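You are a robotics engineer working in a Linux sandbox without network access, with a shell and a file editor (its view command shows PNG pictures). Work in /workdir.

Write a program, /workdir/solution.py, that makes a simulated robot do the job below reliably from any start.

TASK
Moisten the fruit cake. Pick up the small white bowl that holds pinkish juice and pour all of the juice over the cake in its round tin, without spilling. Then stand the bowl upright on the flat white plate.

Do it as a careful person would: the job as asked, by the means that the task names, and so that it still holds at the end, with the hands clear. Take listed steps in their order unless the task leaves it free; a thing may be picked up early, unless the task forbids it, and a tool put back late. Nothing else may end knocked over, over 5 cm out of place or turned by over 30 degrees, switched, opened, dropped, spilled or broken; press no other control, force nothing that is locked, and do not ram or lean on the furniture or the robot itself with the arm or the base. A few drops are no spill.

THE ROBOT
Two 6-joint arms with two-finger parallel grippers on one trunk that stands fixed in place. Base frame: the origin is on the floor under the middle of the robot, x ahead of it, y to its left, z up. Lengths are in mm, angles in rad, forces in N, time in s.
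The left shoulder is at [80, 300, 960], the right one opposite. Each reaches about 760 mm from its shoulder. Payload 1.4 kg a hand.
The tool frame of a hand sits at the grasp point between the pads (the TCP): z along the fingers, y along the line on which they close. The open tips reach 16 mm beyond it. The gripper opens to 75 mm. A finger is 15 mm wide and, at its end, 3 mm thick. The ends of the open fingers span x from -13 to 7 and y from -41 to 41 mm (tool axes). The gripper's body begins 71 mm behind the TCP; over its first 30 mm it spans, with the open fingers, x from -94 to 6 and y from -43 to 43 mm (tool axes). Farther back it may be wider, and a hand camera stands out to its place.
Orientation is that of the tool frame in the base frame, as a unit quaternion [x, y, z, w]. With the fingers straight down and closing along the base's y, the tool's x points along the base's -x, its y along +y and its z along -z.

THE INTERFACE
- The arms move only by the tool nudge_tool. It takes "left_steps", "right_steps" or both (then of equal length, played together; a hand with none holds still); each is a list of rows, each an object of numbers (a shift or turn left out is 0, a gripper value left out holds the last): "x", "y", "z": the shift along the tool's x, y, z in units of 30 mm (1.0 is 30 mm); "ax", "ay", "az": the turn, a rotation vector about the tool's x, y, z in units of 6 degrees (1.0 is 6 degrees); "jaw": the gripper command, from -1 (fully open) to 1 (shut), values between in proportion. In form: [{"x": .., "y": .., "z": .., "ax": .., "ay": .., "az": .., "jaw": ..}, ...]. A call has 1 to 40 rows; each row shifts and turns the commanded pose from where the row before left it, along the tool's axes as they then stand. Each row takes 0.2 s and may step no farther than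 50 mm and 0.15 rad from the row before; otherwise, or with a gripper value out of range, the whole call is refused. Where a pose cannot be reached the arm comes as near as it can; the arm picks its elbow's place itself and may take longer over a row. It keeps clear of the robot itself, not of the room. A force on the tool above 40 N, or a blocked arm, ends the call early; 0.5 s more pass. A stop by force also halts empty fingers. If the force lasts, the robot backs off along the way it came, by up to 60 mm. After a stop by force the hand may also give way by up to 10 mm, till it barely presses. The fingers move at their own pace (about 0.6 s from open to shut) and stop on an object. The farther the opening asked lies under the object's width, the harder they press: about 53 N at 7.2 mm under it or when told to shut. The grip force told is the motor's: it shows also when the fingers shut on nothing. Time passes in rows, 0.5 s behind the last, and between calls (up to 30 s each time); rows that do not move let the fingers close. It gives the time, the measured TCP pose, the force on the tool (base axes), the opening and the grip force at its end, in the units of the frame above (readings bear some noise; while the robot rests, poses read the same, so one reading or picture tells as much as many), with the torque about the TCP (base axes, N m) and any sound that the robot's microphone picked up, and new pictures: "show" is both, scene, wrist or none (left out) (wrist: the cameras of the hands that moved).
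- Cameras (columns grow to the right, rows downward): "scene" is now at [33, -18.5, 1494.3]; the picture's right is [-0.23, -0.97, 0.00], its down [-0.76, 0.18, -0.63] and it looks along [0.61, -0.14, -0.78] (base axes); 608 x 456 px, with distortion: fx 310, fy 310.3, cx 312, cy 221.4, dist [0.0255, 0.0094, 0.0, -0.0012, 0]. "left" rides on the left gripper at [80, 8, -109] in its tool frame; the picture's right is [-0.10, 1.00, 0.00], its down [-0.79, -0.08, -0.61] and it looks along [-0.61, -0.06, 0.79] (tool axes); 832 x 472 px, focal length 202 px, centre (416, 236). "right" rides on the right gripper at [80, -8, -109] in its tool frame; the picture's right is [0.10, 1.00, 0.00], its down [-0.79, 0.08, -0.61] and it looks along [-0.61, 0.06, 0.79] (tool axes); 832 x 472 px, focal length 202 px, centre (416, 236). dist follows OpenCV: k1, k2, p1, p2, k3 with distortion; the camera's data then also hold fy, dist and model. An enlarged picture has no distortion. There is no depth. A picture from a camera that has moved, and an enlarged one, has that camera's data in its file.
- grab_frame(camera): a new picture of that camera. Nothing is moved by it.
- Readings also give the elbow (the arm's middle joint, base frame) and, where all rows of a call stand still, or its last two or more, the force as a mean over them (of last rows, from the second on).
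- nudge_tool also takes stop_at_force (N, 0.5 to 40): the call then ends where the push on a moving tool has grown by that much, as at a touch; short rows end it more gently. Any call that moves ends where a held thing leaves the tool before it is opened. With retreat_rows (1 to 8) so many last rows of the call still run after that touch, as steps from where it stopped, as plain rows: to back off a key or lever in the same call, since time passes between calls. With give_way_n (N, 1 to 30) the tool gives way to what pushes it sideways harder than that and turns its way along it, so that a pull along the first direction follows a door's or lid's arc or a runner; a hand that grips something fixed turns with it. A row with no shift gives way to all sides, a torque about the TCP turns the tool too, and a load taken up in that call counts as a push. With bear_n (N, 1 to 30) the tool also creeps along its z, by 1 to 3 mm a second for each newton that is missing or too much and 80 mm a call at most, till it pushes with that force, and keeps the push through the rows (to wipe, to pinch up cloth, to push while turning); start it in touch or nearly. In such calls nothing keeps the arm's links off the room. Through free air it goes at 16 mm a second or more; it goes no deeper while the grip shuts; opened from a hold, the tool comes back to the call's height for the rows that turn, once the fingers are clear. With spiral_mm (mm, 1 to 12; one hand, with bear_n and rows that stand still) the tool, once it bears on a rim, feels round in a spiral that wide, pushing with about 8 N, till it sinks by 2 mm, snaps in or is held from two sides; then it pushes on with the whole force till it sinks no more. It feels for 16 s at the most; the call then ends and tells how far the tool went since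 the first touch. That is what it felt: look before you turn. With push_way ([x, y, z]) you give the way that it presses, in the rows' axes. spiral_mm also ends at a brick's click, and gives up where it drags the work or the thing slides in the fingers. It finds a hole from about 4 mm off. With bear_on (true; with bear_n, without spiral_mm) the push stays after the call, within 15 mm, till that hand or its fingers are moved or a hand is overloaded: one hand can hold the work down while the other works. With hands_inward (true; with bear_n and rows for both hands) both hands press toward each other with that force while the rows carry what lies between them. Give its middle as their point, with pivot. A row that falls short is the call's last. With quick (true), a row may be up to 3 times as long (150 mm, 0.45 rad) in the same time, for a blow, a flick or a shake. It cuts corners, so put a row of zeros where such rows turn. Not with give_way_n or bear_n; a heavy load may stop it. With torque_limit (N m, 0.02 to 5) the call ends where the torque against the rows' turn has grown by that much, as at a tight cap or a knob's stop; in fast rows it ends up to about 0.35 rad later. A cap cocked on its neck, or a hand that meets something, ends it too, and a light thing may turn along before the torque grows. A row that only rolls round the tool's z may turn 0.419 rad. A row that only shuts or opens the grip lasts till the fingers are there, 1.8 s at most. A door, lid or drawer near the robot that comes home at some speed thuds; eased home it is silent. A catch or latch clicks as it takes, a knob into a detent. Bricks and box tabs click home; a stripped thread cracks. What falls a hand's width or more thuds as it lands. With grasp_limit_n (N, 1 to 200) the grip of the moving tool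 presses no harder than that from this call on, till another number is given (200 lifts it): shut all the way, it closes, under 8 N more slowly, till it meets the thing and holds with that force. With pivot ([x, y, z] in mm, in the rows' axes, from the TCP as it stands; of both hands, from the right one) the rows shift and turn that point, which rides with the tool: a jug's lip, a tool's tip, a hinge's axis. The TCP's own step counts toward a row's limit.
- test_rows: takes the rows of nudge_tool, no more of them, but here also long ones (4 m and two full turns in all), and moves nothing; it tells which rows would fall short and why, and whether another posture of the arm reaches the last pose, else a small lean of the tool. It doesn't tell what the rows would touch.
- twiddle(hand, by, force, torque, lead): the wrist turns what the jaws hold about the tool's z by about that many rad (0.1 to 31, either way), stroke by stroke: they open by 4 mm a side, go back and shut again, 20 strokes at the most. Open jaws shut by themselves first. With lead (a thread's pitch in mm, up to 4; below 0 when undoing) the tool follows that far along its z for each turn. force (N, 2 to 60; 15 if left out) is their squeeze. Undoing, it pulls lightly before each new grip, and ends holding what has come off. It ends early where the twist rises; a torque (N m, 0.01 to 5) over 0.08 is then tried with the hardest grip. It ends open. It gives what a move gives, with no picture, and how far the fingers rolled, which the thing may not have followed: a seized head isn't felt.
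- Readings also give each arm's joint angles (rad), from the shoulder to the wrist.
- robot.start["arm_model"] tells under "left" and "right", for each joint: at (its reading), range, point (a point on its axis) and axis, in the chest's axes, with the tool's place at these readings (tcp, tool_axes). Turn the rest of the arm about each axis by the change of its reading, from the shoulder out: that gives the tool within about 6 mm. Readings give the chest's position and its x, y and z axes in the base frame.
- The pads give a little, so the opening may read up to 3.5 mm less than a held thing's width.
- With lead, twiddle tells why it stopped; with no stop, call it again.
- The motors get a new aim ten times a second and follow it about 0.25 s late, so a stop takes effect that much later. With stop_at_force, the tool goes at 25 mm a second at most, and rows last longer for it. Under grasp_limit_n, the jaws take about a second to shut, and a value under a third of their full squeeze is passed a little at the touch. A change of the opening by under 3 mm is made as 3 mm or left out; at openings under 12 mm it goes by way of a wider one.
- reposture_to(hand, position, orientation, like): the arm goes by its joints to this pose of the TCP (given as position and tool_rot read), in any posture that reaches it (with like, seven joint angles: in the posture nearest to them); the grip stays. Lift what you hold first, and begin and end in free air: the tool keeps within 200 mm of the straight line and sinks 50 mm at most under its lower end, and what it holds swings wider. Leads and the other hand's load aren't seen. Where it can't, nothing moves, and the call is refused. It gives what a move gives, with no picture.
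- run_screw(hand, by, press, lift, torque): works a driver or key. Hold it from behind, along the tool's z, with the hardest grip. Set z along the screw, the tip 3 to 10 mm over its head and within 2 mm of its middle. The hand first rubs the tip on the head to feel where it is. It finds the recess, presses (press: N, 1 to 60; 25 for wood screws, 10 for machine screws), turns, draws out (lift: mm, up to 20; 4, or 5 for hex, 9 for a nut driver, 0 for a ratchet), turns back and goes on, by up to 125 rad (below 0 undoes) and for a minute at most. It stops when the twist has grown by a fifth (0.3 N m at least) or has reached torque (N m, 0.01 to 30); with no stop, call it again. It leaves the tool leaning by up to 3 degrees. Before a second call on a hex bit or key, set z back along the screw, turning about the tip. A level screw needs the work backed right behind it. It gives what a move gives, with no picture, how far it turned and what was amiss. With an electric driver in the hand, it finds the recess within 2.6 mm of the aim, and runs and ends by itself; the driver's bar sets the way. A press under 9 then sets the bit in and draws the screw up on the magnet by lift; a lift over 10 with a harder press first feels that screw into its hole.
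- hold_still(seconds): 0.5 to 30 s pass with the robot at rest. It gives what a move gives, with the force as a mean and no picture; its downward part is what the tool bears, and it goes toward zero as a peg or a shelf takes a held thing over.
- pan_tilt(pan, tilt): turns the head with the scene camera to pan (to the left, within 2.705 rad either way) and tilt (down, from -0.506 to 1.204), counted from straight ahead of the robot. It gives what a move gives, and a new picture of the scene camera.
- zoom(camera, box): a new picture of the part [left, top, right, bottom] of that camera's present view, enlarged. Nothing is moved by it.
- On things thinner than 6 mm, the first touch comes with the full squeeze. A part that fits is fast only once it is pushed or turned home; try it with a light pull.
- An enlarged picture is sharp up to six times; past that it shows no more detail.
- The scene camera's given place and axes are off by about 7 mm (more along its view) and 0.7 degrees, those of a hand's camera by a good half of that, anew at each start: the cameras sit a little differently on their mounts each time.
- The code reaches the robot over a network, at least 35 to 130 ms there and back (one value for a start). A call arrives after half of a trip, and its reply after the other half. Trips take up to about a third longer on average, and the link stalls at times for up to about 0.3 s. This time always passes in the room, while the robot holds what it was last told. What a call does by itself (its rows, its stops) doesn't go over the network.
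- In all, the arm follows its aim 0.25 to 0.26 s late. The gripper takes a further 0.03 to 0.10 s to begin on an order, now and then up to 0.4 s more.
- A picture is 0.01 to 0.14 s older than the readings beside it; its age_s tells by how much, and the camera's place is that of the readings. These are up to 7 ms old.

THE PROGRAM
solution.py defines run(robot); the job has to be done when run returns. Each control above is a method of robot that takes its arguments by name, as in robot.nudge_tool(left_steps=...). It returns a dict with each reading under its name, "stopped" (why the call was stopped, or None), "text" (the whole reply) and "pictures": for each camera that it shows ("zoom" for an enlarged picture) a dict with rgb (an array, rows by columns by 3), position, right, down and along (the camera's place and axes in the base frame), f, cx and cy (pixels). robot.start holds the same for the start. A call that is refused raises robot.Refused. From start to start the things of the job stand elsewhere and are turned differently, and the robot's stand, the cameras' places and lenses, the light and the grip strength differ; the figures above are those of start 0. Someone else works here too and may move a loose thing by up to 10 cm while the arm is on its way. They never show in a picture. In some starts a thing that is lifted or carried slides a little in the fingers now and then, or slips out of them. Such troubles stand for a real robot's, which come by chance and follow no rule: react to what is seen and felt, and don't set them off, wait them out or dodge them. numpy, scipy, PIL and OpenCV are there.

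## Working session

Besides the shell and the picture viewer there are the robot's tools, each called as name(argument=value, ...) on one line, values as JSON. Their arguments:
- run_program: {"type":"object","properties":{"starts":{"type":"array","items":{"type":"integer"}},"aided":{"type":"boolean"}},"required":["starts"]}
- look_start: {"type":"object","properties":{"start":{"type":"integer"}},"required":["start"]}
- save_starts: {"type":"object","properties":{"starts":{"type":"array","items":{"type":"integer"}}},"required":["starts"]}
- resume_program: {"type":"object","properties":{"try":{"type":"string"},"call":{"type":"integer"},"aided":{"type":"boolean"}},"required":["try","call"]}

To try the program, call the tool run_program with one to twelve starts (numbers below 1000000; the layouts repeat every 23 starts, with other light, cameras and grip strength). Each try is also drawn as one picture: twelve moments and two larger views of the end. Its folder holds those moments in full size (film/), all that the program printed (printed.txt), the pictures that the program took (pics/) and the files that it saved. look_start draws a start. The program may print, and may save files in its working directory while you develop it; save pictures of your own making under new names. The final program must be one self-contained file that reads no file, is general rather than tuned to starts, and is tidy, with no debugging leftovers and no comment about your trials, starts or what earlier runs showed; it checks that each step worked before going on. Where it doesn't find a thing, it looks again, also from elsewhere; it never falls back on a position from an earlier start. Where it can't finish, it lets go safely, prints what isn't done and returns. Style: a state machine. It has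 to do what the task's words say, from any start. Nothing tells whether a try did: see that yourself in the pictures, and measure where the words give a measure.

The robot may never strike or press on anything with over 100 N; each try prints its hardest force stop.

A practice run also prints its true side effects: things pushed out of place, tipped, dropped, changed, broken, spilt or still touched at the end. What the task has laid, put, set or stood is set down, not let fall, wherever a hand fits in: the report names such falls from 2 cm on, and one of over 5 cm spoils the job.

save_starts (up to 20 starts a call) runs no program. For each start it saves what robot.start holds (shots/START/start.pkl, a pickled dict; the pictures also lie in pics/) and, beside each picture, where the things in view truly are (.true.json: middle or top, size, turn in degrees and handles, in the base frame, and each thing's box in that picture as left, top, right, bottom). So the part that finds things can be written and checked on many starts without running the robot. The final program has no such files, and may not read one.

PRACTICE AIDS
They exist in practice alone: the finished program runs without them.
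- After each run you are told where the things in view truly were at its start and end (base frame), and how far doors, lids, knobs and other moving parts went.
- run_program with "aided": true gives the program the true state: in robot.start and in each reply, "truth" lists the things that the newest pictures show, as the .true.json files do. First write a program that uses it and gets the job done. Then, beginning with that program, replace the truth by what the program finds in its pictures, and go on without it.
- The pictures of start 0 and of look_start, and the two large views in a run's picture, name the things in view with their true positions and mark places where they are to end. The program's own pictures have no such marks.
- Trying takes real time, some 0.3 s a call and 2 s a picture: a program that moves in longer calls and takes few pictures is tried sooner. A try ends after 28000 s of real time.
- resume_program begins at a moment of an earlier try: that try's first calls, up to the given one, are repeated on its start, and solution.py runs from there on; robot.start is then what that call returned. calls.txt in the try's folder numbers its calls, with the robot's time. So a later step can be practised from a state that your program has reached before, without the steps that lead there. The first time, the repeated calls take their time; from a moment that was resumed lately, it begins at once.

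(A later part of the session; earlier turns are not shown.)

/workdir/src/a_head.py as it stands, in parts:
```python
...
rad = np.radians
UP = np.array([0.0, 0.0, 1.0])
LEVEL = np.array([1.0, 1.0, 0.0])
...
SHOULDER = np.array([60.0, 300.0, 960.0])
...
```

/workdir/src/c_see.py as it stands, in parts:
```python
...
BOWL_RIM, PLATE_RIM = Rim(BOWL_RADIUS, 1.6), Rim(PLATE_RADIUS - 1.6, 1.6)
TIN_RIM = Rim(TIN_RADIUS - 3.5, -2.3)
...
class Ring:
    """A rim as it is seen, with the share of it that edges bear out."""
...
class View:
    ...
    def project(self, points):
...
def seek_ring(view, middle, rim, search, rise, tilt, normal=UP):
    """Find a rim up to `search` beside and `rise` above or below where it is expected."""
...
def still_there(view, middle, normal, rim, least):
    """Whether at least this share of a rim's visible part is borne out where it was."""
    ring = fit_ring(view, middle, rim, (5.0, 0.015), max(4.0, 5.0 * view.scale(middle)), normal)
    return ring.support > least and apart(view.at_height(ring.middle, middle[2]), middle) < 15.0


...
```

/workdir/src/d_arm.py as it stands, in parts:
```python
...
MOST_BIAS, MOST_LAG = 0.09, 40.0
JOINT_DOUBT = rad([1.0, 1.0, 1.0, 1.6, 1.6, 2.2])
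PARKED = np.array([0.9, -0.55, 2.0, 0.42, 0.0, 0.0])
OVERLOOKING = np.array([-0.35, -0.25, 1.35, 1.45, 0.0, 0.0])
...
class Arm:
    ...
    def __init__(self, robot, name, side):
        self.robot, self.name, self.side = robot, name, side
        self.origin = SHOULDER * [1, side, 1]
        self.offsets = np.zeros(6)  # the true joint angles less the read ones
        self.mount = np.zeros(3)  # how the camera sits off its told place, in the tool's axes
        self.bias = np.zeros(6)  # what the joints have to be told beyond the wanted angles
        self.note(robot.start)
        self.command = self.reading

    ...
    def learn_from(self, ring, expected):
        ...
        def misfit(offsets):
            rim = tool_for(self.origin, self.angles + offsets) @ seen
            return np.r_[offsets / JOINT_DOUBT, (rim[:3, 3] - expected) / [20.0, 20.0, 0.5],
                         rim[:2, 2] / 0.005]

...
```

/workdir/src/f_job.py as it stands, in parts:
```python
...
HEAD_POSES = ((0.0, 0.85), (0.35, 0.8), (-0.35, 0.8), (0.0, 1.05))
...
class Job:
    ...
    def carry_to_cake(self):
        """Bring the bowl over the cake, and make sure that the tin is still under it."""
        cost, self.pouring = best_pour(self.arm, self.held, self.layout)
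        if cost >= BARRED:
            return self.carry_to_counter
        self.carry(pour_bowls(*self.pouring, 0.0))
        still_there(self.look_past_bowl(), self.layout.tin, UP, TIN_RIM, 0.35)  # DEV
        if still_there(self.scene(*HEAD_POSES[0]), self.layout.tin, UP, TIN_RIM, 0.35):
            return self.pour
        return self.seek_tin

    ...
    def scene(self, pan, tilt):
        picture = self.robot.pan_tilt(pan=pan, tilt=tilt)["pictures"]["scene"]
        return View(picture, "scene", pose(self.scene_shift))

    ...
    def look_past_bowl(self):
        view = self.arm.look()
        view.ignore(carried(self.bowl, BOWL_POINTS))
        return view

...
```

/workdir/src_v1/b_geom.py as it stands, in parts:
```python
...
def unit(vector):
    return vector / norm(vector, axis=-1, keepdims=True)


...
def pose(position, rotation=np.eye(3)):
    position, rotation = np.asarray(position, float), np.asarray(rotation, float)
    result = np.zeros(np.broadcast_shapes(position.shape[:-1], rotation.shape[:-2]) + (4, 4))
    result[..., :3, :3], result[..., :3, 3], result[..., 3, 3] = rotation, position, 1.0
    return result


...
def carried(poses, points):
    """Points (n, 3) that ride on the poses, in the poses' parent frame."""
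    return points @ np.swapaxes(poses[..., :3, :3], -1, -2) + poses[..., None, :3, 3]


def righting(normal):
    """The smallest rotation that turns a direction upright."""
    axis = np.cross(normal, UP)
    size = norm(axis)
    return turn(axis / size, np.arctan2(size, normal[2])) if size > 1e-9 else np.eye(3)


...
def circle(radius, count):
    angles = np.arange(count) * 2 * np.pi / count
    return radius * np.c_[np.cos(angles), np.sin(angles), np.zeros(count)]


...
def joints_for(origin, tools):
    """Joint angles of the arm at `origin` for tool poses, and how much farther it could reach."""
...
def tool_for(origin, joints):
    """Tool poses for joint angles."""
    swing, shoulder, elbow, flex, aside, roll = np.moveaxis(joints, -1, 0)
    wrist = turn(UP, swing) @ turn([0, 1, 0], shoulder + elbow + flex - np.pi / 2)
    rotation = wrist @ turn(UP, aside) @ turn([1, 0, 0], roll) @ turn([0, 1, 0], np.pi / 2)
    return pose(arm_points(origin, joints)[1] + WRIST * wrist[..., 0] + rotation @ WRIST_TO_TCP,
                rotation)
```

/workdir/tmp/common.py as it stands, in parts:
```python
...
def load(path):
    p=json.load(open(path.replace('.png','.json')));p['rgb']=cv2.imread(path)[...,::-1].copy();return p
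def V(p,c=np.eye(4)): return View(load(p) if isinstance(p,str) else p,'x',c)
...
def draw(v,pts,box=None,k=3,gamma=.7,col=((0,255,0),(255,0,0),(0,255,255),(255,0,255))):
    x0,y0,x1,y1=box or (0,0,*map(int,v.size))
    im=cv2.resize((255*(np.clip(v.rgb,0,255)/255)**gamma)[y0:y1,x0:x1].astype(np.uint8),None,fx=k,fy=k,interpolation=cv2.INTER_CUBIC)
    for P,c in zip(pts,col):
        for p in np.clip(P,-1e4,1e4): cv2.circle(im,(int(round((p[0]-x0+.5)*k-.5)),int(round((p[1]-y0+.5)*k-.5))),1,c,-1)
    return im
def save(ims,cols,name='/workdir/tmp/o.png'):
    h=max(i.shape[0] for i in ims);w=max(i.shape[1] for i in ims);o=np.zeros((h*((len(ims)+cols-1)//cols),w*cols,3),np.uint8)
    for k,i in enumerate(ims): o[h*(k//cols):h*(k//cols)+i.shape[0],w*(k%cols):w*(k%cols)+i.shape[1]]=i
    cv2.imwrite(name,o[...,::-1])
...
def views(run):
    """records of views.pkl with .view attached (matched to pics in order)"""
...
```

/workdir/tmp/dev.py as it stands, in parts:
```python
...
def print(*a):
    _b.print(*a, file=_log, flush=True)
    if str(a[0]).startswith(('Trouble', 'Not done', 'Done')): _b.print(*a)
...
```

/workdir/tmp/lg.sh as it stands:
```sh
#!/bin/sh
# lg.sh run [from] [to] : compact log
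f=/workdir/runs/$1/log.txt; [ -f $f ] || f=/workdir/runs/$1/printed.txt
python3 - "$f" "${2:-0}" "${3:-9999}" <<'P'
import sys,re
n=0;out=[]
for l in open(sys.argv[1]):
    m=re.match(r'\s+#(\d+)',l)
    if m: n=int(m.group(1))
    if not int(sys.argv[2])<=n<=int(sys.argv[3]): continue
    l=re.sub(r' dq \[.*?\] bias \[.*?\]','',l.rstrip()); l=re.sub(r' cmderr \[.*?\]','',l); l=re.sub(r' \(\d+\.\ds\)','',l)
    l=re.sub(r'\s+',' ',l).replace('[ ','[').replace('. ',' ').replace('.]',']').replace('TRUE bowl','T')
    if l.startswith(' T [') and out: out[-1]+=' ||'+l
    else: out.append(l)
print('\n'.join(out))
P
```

```bash
cd /workdir && cat > tmp/cal9.py <<'E'
exec(open('/workdir/tmp/cal7.py').read().split("ti=np.tril")[0])
np.set_printoptions(precision=2)
O=SHOULDER*[1,-1,1]
def Jp(q):
    return np.array([(tool_for(O,q+rad(e))-tool_for(O,q-rad(e)))[:3,3]/2 for e in np.eye(6)]).T
def build(h,q):
    mu=np.zeros(12);mu[1:4]=h[2:5]
    J=Jp(q);sj=np.exp(h[0])*np.ones(6);sj[5]=np.exp(h[12])
    S=np.zeros((12,12));S[:6,:6]=inv(np.diag(sj**-2.)+J.T@J/np.exp(2*h[1]))
    A=np.zeros((12,12));A[6:9,6:9]=np.eye(3)*np.exp(h[5])
    for k in range(3):
        e=np.eye(3)[k]*.35;A[9:12,9+k]=e;A[6:9,9+k]=-np.cross(rad(e),[80,0,-109])
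    return mu,S+A@A.T
def nll(h,q):
    if q is None: q=np.array([0,h[9],h[10],h[11],0,0])
    mu,S=build(h,q);t=0
    for y,J,n,*_ in data:
        C=J@S@J.T+np.diag(np.tile(np.exp(2*h[[6,6,7,8,8]]),n));r=y+J@mu
        t+=.5*r@np.linalg.solve(C,r)+.5*np.linalg.slogdet(C)[1]
    return t+.01*(h**2).sum()
for q in (None,np.array([0,0.079,1.522,1.503,0,0]),np.array([0,.8,1.1,.1,0,0]),np.array([0,.5,1.3,.7,0,0]),np.array([0,.3,1.7,.4,0,0])):
    h0=np.zeros(13);h0[:2]=1;h0[9:12]=.5,1.3,.6
    f=minimize(nll,h0,args=(q,));h=f.x
    qq=q if q is not None else np.array([0,h[9],h[10],h[11],0,0])
    mu,S=build(h,qq);T=tool_for(O,qq)
    print('nll %.1f'%f.fun,qq,T[:3,3],T[:3,2],'sj,sp',np.exp(h[[0,12,1]]),'mu',mu[1:4],'shift',np.exp(h[5]).round(1),'noise',np.exp(h[6:9]),'sd',np.sqrt(np.diag(S))[:6])
    print('   ',np.linalg.eigh(S[1:4,1:4])[0]**.5,np.linalg.eigh(S[1:4,1:4])[1][:,2])
E
python3 tmp/cal9.py
```

```text
25 [2, 2, 1, 2, 2, 2, 2, 2, 2, 3, 2, 2, 1, 1, 2, 2, 1, 2, 1, 2, 3, 2, 1, 2, 2]
nll 342.7 [0.   0.22 1.64 1.12 0.   0.  ] [ 384.34 -300.    960.94] [ 0.16  0.   -0.99] sj,sp [3.69 2.12 3.67] mu [-0.85  2.57 -1.55] shift 2.2 noise [2.74 2.52 0.28] sd [1.77 1.91 2.24 2.38 3.29 2.12]
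    [0.46 0.74 3.69] [-0.5   0.6  -0.63]
nll 344.8 [0.   0.08 1.52 1.5  0.   0.  ] [ 312.6  -300.   1033.97] [ 0.04  0.   -1.  ] sj,sp [3.09 2.23 3.28] mu [-0.71  2.42 -1.54] shift 3.6 noise [2.4  2.44 0.28] sd [1.79 1.87 1.74 1.92 2.61 2.22]
    [0.55 0.63 3.09] [-0.58  0.54 -0.6 ]
nll 367.4 [0.  0.8 1.1 0.1 0.  0. ] [ 720.82 -300.    981.5 ] [ 0.91  0.   -0.42] sj,sp [  0.82   2.08 116.25] mu [-0.43  1.65 -0.74] shift 0.3 noise [2.25 1.63 1.01] sd [0.82 0.82 0.82 0.82 0.82 2.08]
    [0.82 0.82 0.82] [ 0.2  -0.62  0.75]
nll 359.1 [0.  0.5 1.3 0.7 0.  0. ] [ 567.36 -300.    975.61] [ 0.6  0.  -0.8] sj,sp [ 1.48  2.12 17.45] mu [-0.15  1.73 -1.39] shift 6.6 noise [2.11 1.24 0.28] sd [1.2  1.24 1.31 1.41 1.45 2.12]
    [1.07 1.38 1.48] [ 0.34 -0.66  0.67]
nll 359.7 [0.  0.3 1.7 0.4 0.  0. ] [ 535.63 -300.    957.9 ] [ 0.68  0.   -0.74] sj,sp [3.38 2.09 6.88] mu [-0.8   2.5  -1.54] shift 3.0 noise [2.7  2.08 0.28] sd [1.34 1.47 2.17 2.66 3.2  2.09]
    [0.6  1.48 3.38] [ 0.29 -0.61  0.74]
```

```bash
cd /workdir && cat > tmp/cal10.py <<'E'
exec(open('/workdir/tmp/common.py').read())
D=pickle.load(open('/workdir/tmp/obs2.pkl','rb'))
def prior(diag,fold,sag): return inv(np.linalg.cholesky(np.diag(rad(diag)**2)+np.outer(rad(fold),rad(fold)))),rad(sag)
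P={'old':prior([1,1,1,1.6,1.6,2.2],np.zeros(6),np.zeros(6)),
   'new':prior([.8,.4,.5,.5,1.3,2.2],[0,1.9,-2.15,3.15,0,0],[0,.3,1.2,.3,0,0]),
   'new0':prior([.8,.4,.5,.5,1.3,2.2],[0,1.9,-2.15,3.15,0,0],np.zeros(6)),
   'new2':prior([.8,.3,.4,.3,1.3,2.2],[0,1.9,-2.15,3.15,0,0],[0,-.76,2.42,-1.45,0,0]),
   'new3':prior([.8,.5,.5,.5,1.3,2.2],[0,1.9,-2.15,3.15,0,0],[0,0,1.5,0,0,0]),
   }
rng=np.random.default_rng(0)
for name,(W,mu) in P.items():
  for sxy in (20.,8.):
    E=[];F=[];C=[]
    for run,obs in D.items():
        for side in (1,-1):
            o=[x for x in obs if x['side']==side and x['r']<110 and x['sup']>=0.97]
            b=[x for x in o if x['r']<60][:1];p=[x for x in o if x['r']>60][:1]
            if not b: continue
            origin=SHOULDER*[1,side,1]
            def see(x,off):
                T=tool_for(origin,joints_for(origin,x['R'])[0]+off)
                return carried(T,(x['mid']+x['mount'])[None])[0]-x['true']-[0,0,2.3*(x['r']>60)],(T[:3,:3]@x['nor'])[:2]
            noise=np.r_[rng.normal(0,7,2),0]
            def mis(off):
                d,n=see(b[0],off);return np.r_[W@(off-mu),(d-noise)/[sxy,sxy,1.],n/.005]
            f=least_squares(mis,mu,x_scale=.02);C.append(f.cost)
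            r=unit((b[0]['true']-origin)*LEVEL);t=np.cross(UP,r);d=see(b[0],f.x)[0];E.append([d@r,d@t,d[2]])
            if p:
                d2,n=see(p[0],f.x);r=unit((p[0]['true']-origin)*LEVEL);t=np.cross(UP,r);F.append([d2@r,d2@t,d2[2],*np.degrees(n),norm((d2-d)[:2])])
    E=np.array(E);F=np.array(F)
    print(name,sxy,'bowl mean',E.mean(0),'sd',E.std(0),'max',abs(E).max(0),'| plate mean',F.mean(0),'sd',F.std(0),'cost max %.1f'%max(C))
E
python3 tmp/cal10.py
```

```text
old 20.0 bowl mean [6.3 1.7 0.2] sd [10.   5.7  0.2] max [27.9 12.4  0.5] | plate mean [ 4.   3.7 -0.1  0.1 -0.7  3.4] sd [5.4 8.3 1.8 0.5 0.5 1.7] cost max 11.1
old 8.0 bowl mean [5.4 0.5 0.2] sd [8.9 6.9 0.2] max [25.2 14.2  0.6] | plate mean [ 3.5  3.4 -0.2  0.1 -0.7  4. ] sd [4.3 8.  1.7 0.5 0.5 2. ] cost max 17.5
new 20.0 bowl mean [0.6 1.2 0.1] sd [4.7 6.4 0.3] max [12.1 14.5  0.9] | plate mean [ 0.7  3.6  0.1  0.  -0.8  3.6] sd [2.8 9.  3.7 0.5 0.5 2.4] cost max 9.5
new 8.0 bowl mean [0.8 1.8 0.1] sd [4.6 5.4 0.3] max [11.2 18.3  0.9] | plate mean [ 0.9  4.2  0.3 -0.  -0.8  4.6] sd [2.8 8.  3.6 0.5 0.5 2.9] cost max 13.5
new0 20.0 bowl mean [2.4 1.  0.6] sd [4.8 6.4 0.3] max [13.5 12.1  1.3] | plate mean [ 3.2  4.1  1.1  0.2 -0.6  4. ] sd [2.6 9.  3.2 0.4 0.4 2.8] cost max 13.7
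new0 8.0 bowl mean [ 2.3 -0.4  0.6] sd [4.7 4.7 0.3] max [13.5 14.2  1.2] | plate mean [ 3.   2.7  1.   0.2 -0.6  4.4] sd [2.4 5.9 3.1 0.4 0.4 3.5] cost max 15.2
new2 20.0 bowl mean [0.4 0.9 0.1] sd [4.4 6.4 0.4] max [11.3 13.4  1.2] | plate mean [ 0.6  3.9  0.2 -0.  -0.8  3.8] sd [3.  9.  3.8 0.5 0.5 2.4] cost max 9.4
new2 8.0 bowl mean [0.5 2.  0.1] sd [4.3 5.6 0.4] max [10.1 12.7  1.1] | plate mean [ 0.8  5.1  0.4 -0.1 -0.8  4.9] sd [3.1 8.  3.7 0.5 0.5 2.8] cost max 11.2
new3 20.0 bowl mean [0.2 1.3 0.1] sd [4.8 6.2 0.3] max [12.2 12.9  0.8] | plate mean [ 0.2  4.1  0.2  0.  -0.8  3.7] sd [2.7 8.9 3.8 0.4 0.5 2.5] cost max 9.9
new3 8.0 bowl mean [0.3 0.3 0.1] sd [4.8 5.  0.3] max [12.  10.2  0.8] | plate mean [ 0.4  2.5  0.2  0.  -0.8  4.2] sd [2.4 6.3 3.7 0.4 0.5 2.9] cost max 8.7
```

```bash
cd /workdir && python3 - <<'E'
import re
p='src/d_arm.py';s=open(p).read()
s=s.replace("""JOINT_DOUBT = rad([1.0, 1.0, 1.0, 1.6, 1.6, 2.2])
""","""# The readings miss the elbow's sag. Each errs a little by itself, and they err much together
# in the one way that tilts a hanging hand and leaves its fingertips in place.
JOINT_SAG = rad([0.0, 0.0, 1.5, 0.0, 0.0, 0.0])
JOINT_DOUBT = rad([0.8, 0.5, 0.5, 0.5, 1.3, 2.2])
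JOINT_FOLD = rad([0.0, 1.9, -2.15, 3.15, 0.0, 0.0])
JOINT_WEIGHTS = inv(np.linalg.cholesky(np.diag(JOINT_DOUBT**2) + np.outer(JOINT_FOLD, JOINT_FOLD)))
""")
s=s.replace("self.offsets = np.zeros(6)  # the true","self.offsets = JOINT_SAG  # the true")
s=s.replace("""            return np.r_[offsets / JOINT_DOUBT, (rim[:3, 3] - expected) / [20.0, 20.0, 0.5],
                         rim[:2, 2] / 0.005]""","""            return np.r_[JOINT_WEIGHTS @ (offsets - JOINT_SAG), rim[:2, 2] / 0.005,
                         (rim[:3, 3] - expected) / [16.0, 16.0, 1.0]]""")
open(p,'w').write(s)
p='src/f_job.py';s=open(p).read()
s=s.replace("""        still_there(self.look_past_bowl(), self.layout.tin, UP, TIN_RIM, 0.35)  # DEV
        if still_there(self.scene(*HEAD_POSES[0]), self.layout.tin, UP, TIN_RIM, 0.35):
""","""        if still_there(self.look_past_bowl(), self.layout.tin, UP, TIN_RIM, 0.45):
""")
open(p,'w').write(s)
p='src/c_see.py';s=open(p).read()
s=s.replace("middle) < 15.0","middle) < 18.0")
open(p,'w').write(s)
E
./build.sh dev
```

```text
1389 solution.py
```

run_program(starts=[14,15,37,2], aided=true)

```text
start 14: the program ran to its end; ended at 125 s after 49 calls; force stops 0; side effects: none; picture: runs/015_start14/film.png
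truly, at the start (base frame, mm): small bowl middle [747.0, 37.0, 925.0], turned -21.0 degrees; cake tin middle [587.0, -247.0, 937.0], turned -102.0 degrees; plate top [508.0, 228.0, 906.0], turned -176.0 degrees; side plate middle [508.0, 228.0, 910.0], turned -176.0 degrees; teaspoon middle [530.0, 449.0, 906.0], turned -90.0 degrees; fruit cake middle [588.0, -247.0, 930.0]; top drawer middle [632.0, 450.0, 779.0], slid to 0.0 (shut 0.0, open 475.0); right middle cupboard door middle [434.0, -299.0, 511.0], turned to 0.0 degrees (shut 0.0, open 108.0); second drawer middle [632.0, 450.0, 635.0], slid to 0.0 (shut 0.0, open 475.0)
truly, at the end (base frame, mm): small bowl middle [747.0, 37.0, 925.0], turned -21.0 degrees; cake tin middle [587.0, -247.0, 937.0], turned -102.0 degrees; plate top [508.0, 228.0, 906.0], turned -176.0 degrees; teaspoon middle [530.0, 449.0, 906.0], turned -90.0 degrees
truly, parts that move: top drawer slides from 0 (shut) to 475 (open) mm: 0 at the start, 0 to 0 on the way, 0 at the end; right middle cupboard door turns from 0 (shut) to 108 (open) degrees: 0 at the start, 0 to 0 on the way, 0 at the end; second drawer slides from 0 (shut) to 475 (open) mm: 0 at the start, 0 to 0 on the way, 0 at the end
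Trouble in take: the bowl is not under the hand
Trouble in take: the bowl is not under the hand
Trouble in take: the bowl is not under the hand
Not done: the juice has not been poured over the cake.
Not done: the bowl does not stand upright on the plate.

start 15: the program ran to its end; ended at 243 s after 117 calls; force stops 0; side effects: none; picture: runs/015_start15/film.png
truly, at the start (base frame, mm): small bowl middle [682.0, 58.0, 925.0], turned 28.0 degrees; cake tin middle [629.0, -195.0, 937.0], turned 180.0 degrees; plate top [530.0, 282.0, 906.0], turned -3.0 degrees; side plate middle [530.0, 282.0, 910.0], turned -3.0 degrees; fruit cake middle [629.0, -196.0, 930.0]; teaspoon middle [580.0, 499.0, 906.0], turned -90.0 degrees; right middle cupboard door middle [484.0, -249.0, 511.0], turned to 0.0 degrees (shut 0.0, open 108.0); top drawer middle [682.0, 500.0, 779.0], slid to 0.0 (shut 0.0, open 475.0)
truly, at the end (base frame, mm): small bowl middle [540.0, 289.0, 931.0], turned 54.0 degrees; cake tin middle [629.0, -195.0, 937.0], turned 180.0 degrees; plate top [530.0, 282.0, 906.0], turned -3.0 degrees; teaspoon middle [580.0, 499.0, 906.0], turned -90.0 degrees; side plate middle [530.0, 282.0, 910.0], turned -3.0 degrees
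truly, parts that move: right middle cupboard door turns from 0 (shut) to 108 (open) degrees: 0 at the start, 0 to 0 on the way, 0 at the end; top drawer slides from 0 (shut) to 475 (open) mm: 0 at the start, 0 to 0 on the way, 0 at the end; left middle cupboard door turns from 0 (shut) to 108 (open) degrees: 0 at the start, 0 to 0 on the way, 0 at the end; second drawer slides from 0 (shut) to 475 (open) mm: 0 at the start, 0 to 0 on the way, 0 at the end
Done: the juice is on the cake and the bowl stands on the plate.

start 37: the program ran to its end; ended at 122 s after 47 calls; force stops 0; side effects: none; picture: runs/015_start37/film.png
truly, at the start (base frame, mm): small bowl middle [747.0, 37.0, 925.0], turned -21.0 degrees; cake tin middle [587.0, -247.0, 937.0], turned -102.0 degrees; plate top [508.0, 228.0, 906.0], turned -176.0 degrees; side plate middle [508.0, 228.0, 910.0], turned -176.0 degrees; teaspoon middle [530.0, 449.0, 906.0], turned -90.0 degrees; fruit cake middle [588.0, -247.0, 930.0]; top drawer middle [632.0, 450.0, 779.0], slid to 0.0 (shut 0.0, open 475.0); right middle cupboard door middle [434.0, -299.0, 511.0], turned to 0.0 degrees (shut 0.0, open 108.0); second drawer middle [632.0, 450.0, 635.0], slid to 0.0 (shut 0.0, open 475.0)
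truly, at the end (base frame, mm): small bowl middle [747.0, 37.0, 925.0], turned -21.0 degrees; cake tin middle [587.0, -247.0, 937.0], turned -102.0 degrees; plate top [508.0, 228.0, 906.0], turned -176.0 degrees; teaspoon middle [530.0, 449.0, 906.0], turned -90.0 degrees
truly, parts that move: top drawer slides from 0 (shut) to 475 (open) mm: 0 at the start, 0 to 0 on the way, 0 at the end; right middle cupboard door turns from 0 (shut) to 108 (open) degrees: 0 at the start, 0 to 0 on the way, 0 at the end; second drawer slides from 0 (shut) to 475 (open) mm: 0 at the start, 0 to 0 on the way, 0 at the end
Trouble in take: the bowl is not under the hand
Trouble in take: the bowl is not under the hand
Trouble in take: the bowl is not under the hand
Not done: the juice has not been poured over the cake.
Not done: the bowl does not stand upright on the plate.

start 2: the program ran to its end; ended at 129 s after 56 calls; force stops 0; side effects: none; picture: runs/015_start2/film.png
truly, at the start (base frame, mm): small bowl middle [659.0, 58.0, 925.0], turned -179.0 degrees; cake tin middle [447.0, -200.0, 937.0], turned -97.0 degrees; plate top [454.0, 231.0, 906.0], turned 111.0 degrees; side plate middle [454.0, 231.0, 910.0], turned 111.0 degrees; fruit cake middle [448.0, -200.0, 930.0]; teaspoon middle [480.0, 499.0, 906.0], turned -90.0 degrees; top drawer middle [582.0, 500.0, 779.0], slid to 0.0 (shut 0.0, open 475.0); right middle cupboard door middle [384.0, -249.0, 511.0], turned to 0.0 degrees (shut 0.0, open 108.0); pastry brush middle [712.0, 205.0, 906.0], turned 4.0 degrees; left middle cupboard door middle [384.0, 49.0, 511.0], turned to 0.0 degrees (shut 0.0, open 108.0); right cupboard drawer middle [582.0, -700.0, 779.0], slid to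 0.0 (shut 0.0, open 475.0)
truly, at the end (base frame, mm): small bowl middle [462.0, 230.0, 931.0], turned -179.0 degrees; cake tin middle [447.0, -200.0, 937.0], turned -97.0 degrees; plate top [454.0, 231.0, 906.0], turned 111.0 degrees; teaspoon middle [480.0, 499.0, 906.0], turned -90.0 degrees
truly, parts that move: top drawer slides from 0 (shut) to 475 (open) mm: 0 at the start, 0 to 0 on the way, 0 at the end; right middle cupboard door turns from 0 (shut) to 108 (open) degrees: 0 at the start, 0 to 0 on the way, 0 at the end; left middle cupboard door turns from 0 (shut) to 108 (open) degrees: 0 at the start, 0 to 0 on the way, 0 at the end; right cupboard drawer slides from 0 (shut) to 475 (open) mm: 0 at the start, 0 to 0 on the way, 0 at the end
Done: the juice is on the cake and the bowl stands on the plate.
```

```bash
cd /workdir && tmp/lg.sh 015_start14 7 20 | cut -c1-230; tmp/lg.sh 015_start37 7 20 | cut -c1-230; cat tmp/rings.py
```

```text
 #7 pan_tilt {'pan': 0.0, 'tilt': 0.85} t=17.2
 seek_ring: R118 [597 -245.4 958.9] off [1 2.6 -16.1] tilt [0.1 -0.7] sup 1.00
 find_plate: [510.4 231.9 920 ]
 #8 zoom {'camera': 'scene', 'box': [252, 129, 344, 198]} t=None
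 seek_ring: R52 [756.8 39.8 937.5] off [13.8 -0.2 -11.3] tilt [0.5 -0.6] sup 1.00
 juice_share: 0.254 wall 1.00
== approach
 best_plan: left finger 1 lean 57 skew 14 yaw 205 pours False cost 9.87
 #9 l 20r t=25.3 at [582.9 69.6 1045.5] spare 17 w 50.0 F 6
 #10 l 1r t=26.1 at [582.9 69.5 1045.5] spare 17 w 50.0 F 4
 seek_ring: R52 [739.2 55.4 902.9] off [-4.7 16.4 -44.6] tilt [7 -2.3] sup 1.00
 offsets [-0.3 -4.2 7 -8.2 0.2 1.1] middle [761.9 41.9 947.5]
 best_plan: left finger 1 lean 60 skew 28 yaw 190 pours False cost 14.00
== take
 #11 l 12r t=30.2 at [692.9 51.5 1002.6] spare 9 w 56.0 F 6
 #12 l 2r t=31.2 at [694.6 51.1 994.8] spare 9 w 56.0 F 3
 #13 l 1r t=32.0 at [694.6 51.1 994.6] spare 9 w 56.0 F 4
 still_there: False R52 off [-14.5 11.4 8.2] flat [18.4 -17.7 0 ] sup 0.68
Trouble in take: the bowl is not under the hand
== recover
== let_go
 #14 l 6r t=34.1 at [694.6 51.1 994.4] spare 9 w 56.0 F 3
 #15 l 12r t=37.1 at [678.3 61.8 1048.7] spare 1 w 56.0 F 1
== survey
 #16 l 4r t=38.5 at [671.9 63.2 1065.5] spare 1 w 56.0 F 7
 #18 reposture_to (array([268 , 562.1, 1161.3]), array([268.5, 563.2, 1150.2]), None) t=44.8
 #18 l 22r t=44.8 at [267.2 561.1 1148.6] spare 192 w 75.0 F 5
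 #19 pan_tilt {'pan': 0.0, 'tilt': 0.85} t=45.8
 seek_ring: R118 [615 -242.5 958.9] off [-5 5.5 -16.1] tilt [0.1 -0.7] sup 1.00
 find_plate: [528.5 234.8 920 ]
 #20 zoom {'camera': 'scene', 'box': [252, 129, 345, 198]} t=None
 seek_ring: R52 [774.8 42.6 937.3] off [13.6 -0.1 -11.4] tilt [0.5 -0.6] sup 1.00
 juice_share: 0.254 wall 1.00
== approach
 best_plan: left finger 1 lean 60 skew 28 yaw 190 pours False cost 13.99
 #7 pan_tilt {'pan': 0.0, 'tilt': 0.85} t=17.7
 seek_ring: R118 [597.8 -255.1 972 ] off [-22.2 4.9 -3 ] tilt [-0 0.1] sup 1.00
 find_plate: [510.1 225.5 920 ]
 #8 zoom {'camera': 'scene', 'box': [268, 150, 338, 202]} t=None
 seek_ring: R52 [750.2 31.9 951.1] off [0.5 -1.3 -1.5] tilt [0.3 0.4] sup 1.00
 juice_share: 0.257 wall 1.00
== approach
 best_plan: left finger 1 lean 60 skew 14 yaw 205 pours False cost 12.75
 #9 l 20r t=25.7 at [594.1 73 1049.1] spare 10 w 50.0 F 7
 #10 l 1r t=26.5 at [594 73.1 1048.7] spare 10 w 50.0 F 3
 seek_ring: R52 [737.7 55.2 905.3] off [-17.2 23 -42.2] tilt [6.9 -2.2] sup 1.00
 offsets [-0.3 -4 7 -8.3 0.1 1.2] middle [761.4 40.3 947.5]
 best_plan: left finger 1 lean 60 skew 28 yaw 190 pours False cost 14.01
== take
 #11 l 12r t=30.9 at [692.7 49.7 1002 ] spare 8 w 56.0 F 2
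 #12 l 2r t=32.0 at [696.4 48.8 994.2] spare 8 w 56.0 F 8
 #13 l 1r t=32.8 at [696.2 48.7 993.8] spare 8 w 56.0 F 3
 still_there: False R52 off [-6.8 2.5 6 ] flat [14.9 -16.8 0 ] sup 0.68
Trouble in take: the bowl is not under the hand
== recover
== let_go
 #14 l 6r t=35.0 at [696.1 48.7 993.6] spare 8 w 56.0 F 2
 #15 l 12r t=38.1 at [680.5 58.8 1031.2] spare 1 w 56.0 F 6
== survey
 #16 l 6r t=39.9 at [663.8 63.8 1044.5] spare 2 w 56.0 F 1
 #18 reposture_to (array([268 , 562.1, 1161.3]), array([268 , 562.1, 1146.7]), None) t=46.3
 #18 l 22r t=46.3 at [267.7 560.4 1144 ] spare 194 w 75.0 F 6
 #19 pan_tilt {'pan': 0.0, 'tilt': 0.85} t=47.5
 seek_ring: R118 [604.6 -247.1 971.8] off [-15.4 12.9 -3.2] tilt [-0 0.1] sup 1.00
 find_plate: [516.7 233.5 920 ]
 #20 zoom {'camera': 'scene', 'box': [268, 150, 338, 202]} t=None
 seek_ring: R52 [756.8 40.1 951 ] off [0.9 -1.1 -1.9] tilt [0.3 0.4] sup 1.00
 juice_share: 0.256 wall 1.00
== approach
 best_plan: left finger 1 lean 60 skew 28 yaw 190 pours False cost 14.01
exec(open('/workdir/tmp/common.py').read())
ims=[]
for a in sys.argv[1:]:
    run,n=a.split(':');vs,pics=views(run)
    for v in vs:
        if v['kind']=='ring' and v['n']==int(n):
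            w=V(v['pic'],v['correction'])
            im=draw(w,[w.project(v['middle']+circle(v['radius'],120)@righting(v['normal'])),w.project(v['guess']+circle(v['radius'],40))],None,k=1)
            im=cv2.resize(im,(624,int(624*im.shape[0]/im.shape[1])),interpolation=cv2.INTER_AREA)
            cv2.putText(im,a,(5,20),0,.6,(255,255,0),2); ims.append(im)
save(ims,3)
```

```bash
cd /workdir && cat > tmp/rings.py <<'E'
exec(open('/workdir/tmp/common.py').read())
ims=[]
for a in sys.argv[1:]:
    run,n=a.split(':');vs,pics=views(run)
    for v in vs:
        if v['kind'] in('ring','still') and v['n']==int(n):
            w=V(v['pic'],v['correction'])
            P=w.project(v['middle']+circle(v['radius'],120)@righting(v['normal']))
            c=P.mean(0);h=max(np.ptp(P[:,0])*.75,np.ptp(P[:,1])*1.0,70)
            box=[int(x) for x in np.r_[np.maximum(c-[h,.75*h],0),np.minimum(c+[h,.75*h],w.size)]]
            im=draw(w,[P,w.project(v['guess']+circle(v['radius'],40))],box,k=600/(box[2]-box[0]))
            cv2.putText(im,a,(5,20),0,.6,(255,255,0),2); ims.append(im); print(a,'camera',w.position,'dist',norm(w.position-v['middle']).round(),v['middle'])
save(ims,min(3,len(ims)))
E
python3 tmp/rings.py 015_start14:10 015_start14:13 015_start37:10 015_start37:13
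```

```text
015_start14:10 camera [ 493.6  164.8 1084. ] dist 324.0 [739.2  55.4 902.9]
015_start14:13 camera [620.8 165.1 987.4] dist 172.0 [747.4  53.3 955.7]
015_start37:10 camera [ 513.8  161.4 1084.9] dist 306.0 [737.7  55.2 905.3]
015_start37:13 camera [629.7 153.7 988.3] dist 171.0 [754.6  42.8 953.5]
```

View /workdir/tmp/o.png

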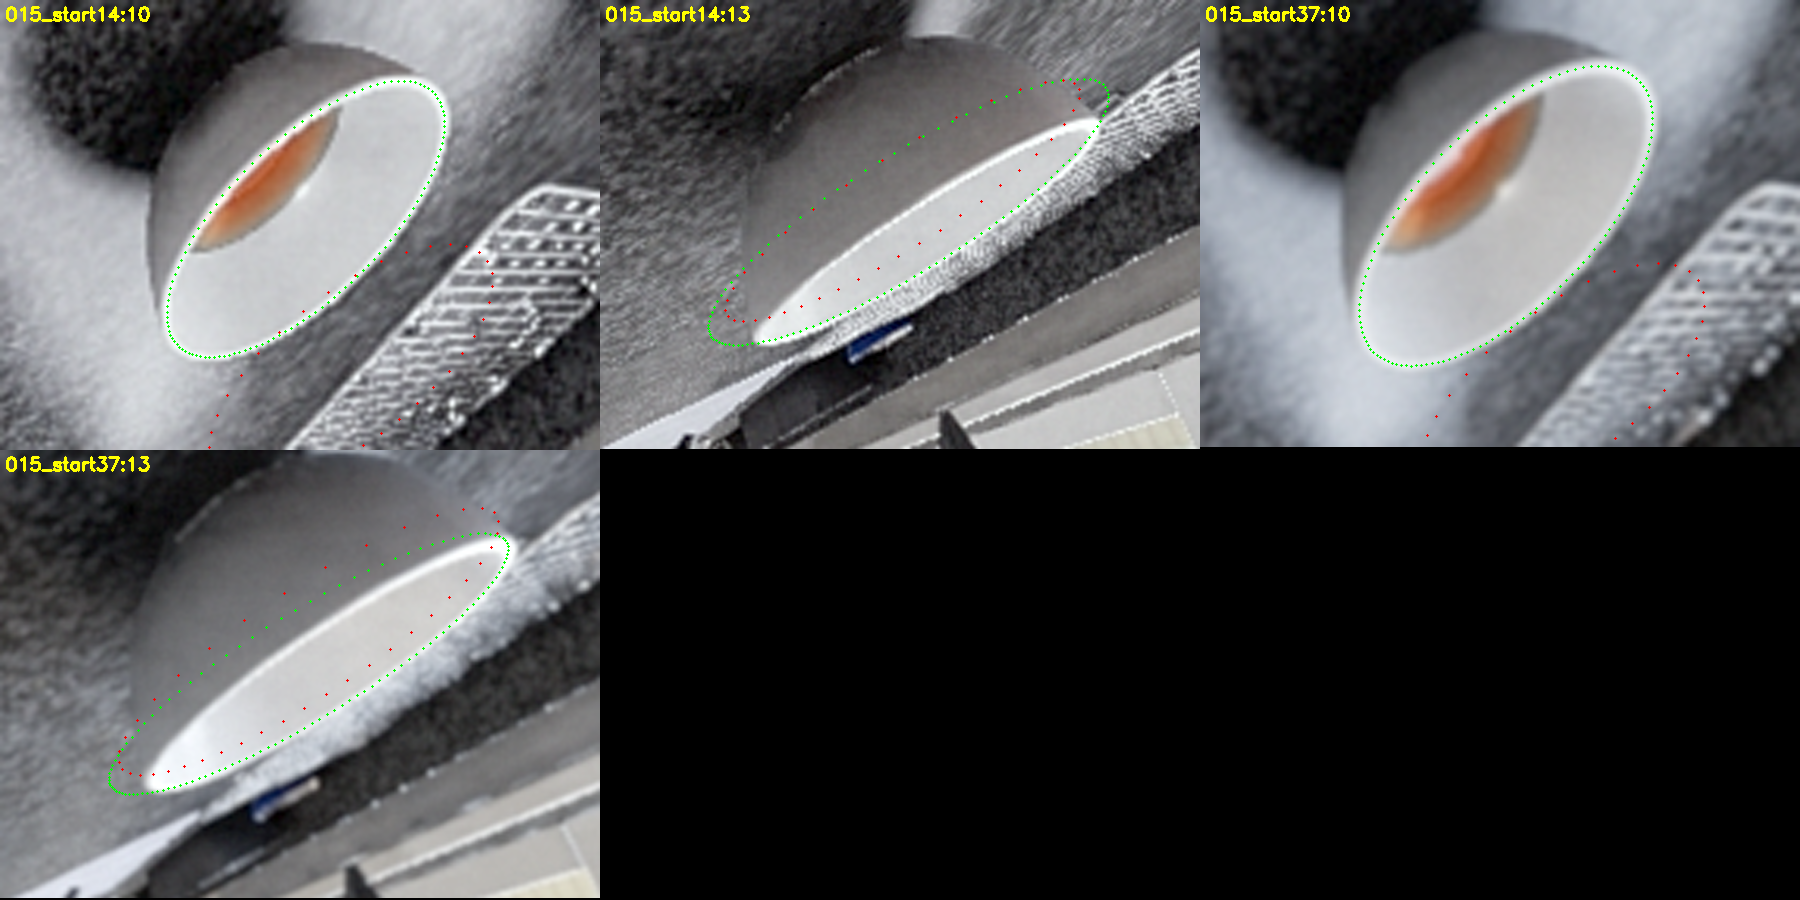

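```bash
cd /workdir && cat > tmp/t10.py <<'E'
exec(open('/workdir/tmp/common.py').read())
for run in ('015_start14','015_start37'):
    vs,pics=views(run);raw={r['n']:r for r in pickle.load(open(f'/workdir/runs/{run}/raw.pkl','rb'))}
    mount=[v['found'] for v in vs if v['kind']=='mount'][0]
    O=SHOULDER;obs=[]
    for v in vs:
        if v['kind'] in('ring','still') and v['camera']=='left' :
            r=raw[v['n']];R=pose(r['left_position'],Rotation.from_quat(r['left_tool_rot']).as_matrix())
            w=V(v['pic'],v['correction'])
            g=seek_ring(w,v['guess'],BOWL_RIM,24.,18.,.05) if v['kind']=='still' else Ring(v['middle'],v['normal'],1)
            T=v['correction']@R@inv(pose(mount))
            q=joints_for(O,R)[0]
            print(v['n'],v['kind'],'guess',v['guess'],'found',g.middle,np.degrees(g.normal[:2]),'%.2f'%g.support,'q',np.degrees(q),np.degrees(r['left_joint angles']))
            obs.append((q,inv(T)@pose(g.middle,righting(g.normal).T)))
    obs=obs[:2]
    for sxy in (1.,):
      for k in ([0],[1],[0,1]):
        def mis(o):
            e=[o/rad(8)]
            for i in k:
                rim=tool_for(O,obs[i][0]+o)@obs[i][1];e+=[(rim[:3,3]-[747,37,947.5])/[sxy,sxy,1],rim[:2,2]/.005]
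            return np.concatenate(e)
        f=least_squares(mis,np.zeros(6),x_scale=.02);print(k,np.degrees(f.x),f.cost.round(1),[(tool_for(O,q+f.x)@s)[:3,3]-[747,37,947.5] for q,s in obs])
E
python3 tmp/t10.py
```

```text
10 ring guess [743.9  39.  947.5] found [739.2  55.4 902.9] [ 7.  -2.3] 1.00 q [-26.8  40.4  43.1  50.6   2.3  32.9] [ 26.9  40.4   0.   43.   50.7  92.3 -32.9]
13 still guess [761.9  41.9 947.5] found [755.   53.  964.1] [-1.7  1.6] 0.82 q [-19.1  59.4  34.7  29.9 -17.5  35.1] [ 19.1  59.4   0.   34.6  30.   72.6 -35.1]
22 ring guess [761.8  41.9 947.5] found [764.3  39.4 950.1] [ 0.5 -0. ] 1.00 q [-22.9  45.5  35.4  59.5  -0.9  35.2] [ 22.8  45.7   0.   35.1  59.8  89.  -35.3]
26 still guess [766.2  42.4 947.5] found [778.9  36.4 955.9] [ 1.3 -0.4] 1.00 q [-19.1  61.3  30.2  31.7 -17.6  35.3] [ 19.2  61.3   0.   30.1  31.8  72.5 -35.3]
35 ring guess [766.   42.5 947.5] found [767.7  41.8 949.9] [ 0.5 -0.2] 1.00 q [-22.6  47.6  31.5  62.2  -1.6  35.5] [ 22.6  47.4   0.   32.   61.9  88.5 -35.5]
39 still guess [768.3  42.1 947.5] found [758.8  69.5 964.1] [-0.2 -0.7] 0.85 q [-17.1  63.5  26.7  35.5 -22.2  37.9] [ 17.1  63.5   0.   26.5  35.6  67.9 -37.9]
48 ring guess [768.5  42.  947.5] found [755.1  47.6 915.4] [ 4.2 -1.7] 1.00 q [-21.6  50.4  26.8  64.6  -4.2  38.5] [ 21.5  50.3   0.   27.   64.5  85.7 -38.6]
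[0] [-5.4 -3.4  6.  -7.4  9.5 -6.3] 2.1 [array([ 0.1, -0. ,  0.1]), array([ -9.8, -12.9,   6.1])]
[1] [-1.2 -1.8  4.  -4.6 -1.7  3.4] 0.5 [array([  2.3, -14.1, -19.1]), array([ 0.1, -0. ,  0. ])]
[0, 1] [-3.6 -3.4  6.3 -7.3  6.1 -2.6] 66.5 [array([ 5. ,  1.9, -4.7]), array([-3.1, -2.6,  5.4])]
10 ring guess [754.8  32.2 947.5] found [737.7  55.2 905.3] [ 6.9 -2.2] 1.00 q [-25.9  44.   36.1  53.7   1.6  33.9] [ 25.9  44.    0.   36.2  53.7  91.5 -33.8]
13 still guess [761.4  40.3 947.5] found [770.7  36.  952.7] [ 1.5 -0.4] 1.00 q [-19.3  60.   33.6  30.1 -17.   35.1] [ 19.3  60.    0.   33.6  30.2  73.1 -35. ]
22 ring guess [761.4  40.3 947.5] found [761.4  39.8 947.7] [ 0.3 -0.1] 1.00 q [-22.8  45.1  35.8  59.4  -1.1  35.4] [ 22.8  45.2   0.   35.7  59.4  88.9 -35.4]
25 still guess [762.2  43.5 947.5] found [769.1  39.4 952.1] [ 1.7 -0.4] 1.00 q [-19.1  58.1  36.8  28.1 -17.4  35.4] [ 19.1  58.2   0.   36.4  28.5  72.5 -35.4]
33 ring guess [762.2  43.5 947.5] found [762.5  43.1 947.9] [ 0.3 -0.1] 1.00 q [-22.7  45.2  35.5  59.7  -1.3  35.5] [ 22.7  45.1   0.   35.7  59.5  88.7 -35.5]
36 still guess [762.3  44.6 947.5] found [771.8  40.  952.6] [ 1.5 -0.3] 1.00 q [-19.   59.5  35.   29.5 -17.9  35.6] [ 19.1  59.4   0.   35.1  29.4  72.3 -35.6]
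45 ring guess [762.3  44.6 947.5] found [762.7  44.9 948.1] [0.3 0. ] 1.00 q [-22.7  45.4  36.   59.1  -1.5  35.7] [ 22.7  45.4   0.   35.8  59.2  88.5 -35.8]
[0] [-5.7 -2.9  5.4 -7.1 10.7 -7.2] 2.3 [array([ 0.1, -0. ,  0.1]), array([  6.8, -27.3,  -6.8])]
[1] [  5.5  -7.3  14.1  -7.3 -20.3  14.5] 7.6 [array([-22.1, -35.2, -24. ]), array([ 0.2, -0.1,  0.1])]
[0, 1] [ -1.  -12.5  23.9 -17.9   0.1   1.3] 49.7 [array([-1.7,  2.1, -5.2]), array([ 3.5, -2.8,  4.6])]
```

```bash
cd /workdir && cat > tmp/t11.py <<'E'
exec(open('/workdir/tmp/common.py').read())
for d in sorted(glob.glob('/workdir/runs/01[2-9]_*')):
    run=os.path.basename(d)
    vs,pics=views(run)
    for v in vs:
        if v['kind']=='still' and v['radius']==52:
            w=V(v['pic'],v['correction']);t=time.time()
            g=seek_ring(w,v['guess'],BOWL_RIM,24.,18.,.05)
            print(run,v['n'],'cam above %.0f dist %.0f'%(w.position[2]-v['guess'][2],norm(w.position-v['guess'])),'still',v['middle']-v['guess'],'seek',g.middle-v['guess'],np.degrees(g.normal[:2]),'%.2f'%g.support,'%.1fs'%(time.time()-t))
E
python3 tmp/t11.py
```

```text
012_start18 14 cam above 67 dist 182 still [-3.6 -3.8  0.8] seek [-3.9 -4.1  3.2] [-2.3 -1. ] 0.78 0.6s
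013_start12 13 cam above 46 dist 172 still [ 5.5 -2.9  1.4] seek [ 5.4 -2.9  1.4] [0.4 0.1] 0.99 0.4s
013_start17 13 cam above 56 dist 182 still [ 3.1 -4.7 -1.6] seek [ 3.1 -4.7 -1.6] [0.6 0.4] 1.00 0.4s
013_start19 13 cam above 47 dist 176 still [-3.1  1.6  0.5] seek [-2.9  1.6  0.5] [ 1.1 -0.5] 1.00 0.4s
013_start20 13 cam above 43 dist 167 still [ 0.3 -2.3 -1.5] seek [ 0.2 -2.3 -1.5] [ 0.8 -0.1] 1.00 0.4s
013_start21 13 cam above 69 dist 184 still [ 2.2 -3.9  2.1] seek [ 2.1 -3.9  2.2] [ 0.1 -1.1] 0.93 0.4s
013_start22 13 cam above 67 dist 180 still [ 0.1 -1.5 -1.3] seek [ 0.1 -1.5 -1.3] [ 0.4 -0.4] 1.00 0.3s
013_start9 13 cam above 43 dist 170 still [-0.9  3.1 -2.6] seek [-1.1  3.  -2.5] [ 1.6 -0.8] 0.98 0.5s
014_start12 13 cam above 50 dist 172 still [ 5.1 -4.   2. ] seek [ 5.2 -3.9  2. ] [0.4 0.2] 1.00 0.3s
014_start19 13 cam above 49 dist 176 still [-4.   2.5 -0.1] seek [-4.1  2.4 -0.1] [ 1.1 -0.6] 1.00 0.4s
014_start20 15 cam above 44 dist 168 still [ 0.3 -1.7 -1.1] seek [ 0.2 -1.6 -1.1] [ 0.8 -0. ] 1.00 0.4s
014_start4 13 cam above 62 dist 180 still [-1.9 -0.5 -0.9] seek [-1.8 -0.4 -1. ] [ 0.9 -1.2] 1.00 0.4s
015_start14 13 cam above 40 dist 192 still [-14.5  11.4   8.2] seek [-6.9 11.1 16.6] [-1.7  1.6] 0.82 0.6s
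015_start14 26 cam above 43 dist 191 still [-18.4  14.9   9.2] seek [12.8 -5.9  8.4] [ 1.3 -0.4] 1.00 0.5s
015_start14 39 cam above 36 dist 196 still [-1.4  2.4 -4.1] seek [-9.5 27.4 16.6] [-0.2 -0.7] 0.85 0.5s
015_start15 13 cam above 63 dist 174 still [-0.2  1.1 -1.1] seek [-0.2  1.1 -1.1] [ 0.5 -0.1] 1.00 0.4s
015_start15 43 cam above 59 dist 174 still [-0.3 -1.9  0.1] seek [-0.3 -1.9  0.1] [ 0.5 -0.1] 1.00 0.4s
015_start15 85 cam above 62 dist 176 still [-0.9 -1.6 -0.1] seek [-0.7 -1.7 -0.2] [-0.1  0.3] 1.00 0.4s
015_start2 13 cam above 65 dist 178 still [-1.4  2.9  0.1] seek [-1.5  3.   0.1] [0.8 0. ] 1.00 0.4s
015_start37 13 cam above 41 dist 178 still [-6.8  2.5  6. ] seek [ 9.3 -4.3  5.2] [ 1.5 -0.4] 1.00 0.4s
015_start37 25 cam above 45 dist 181 still [ 6.6 -4.   4.6] seek [ 6.9 -4.1  4.6] [ 1.7 -0.4] 1.00 0.4s
015_start37 36 cam above 39 dist 179 still [-6.1  1.7  5.9] seek [ 9.5 -4.6  5.1] [ 1.5 -0.3] 1.00 0.5s
```

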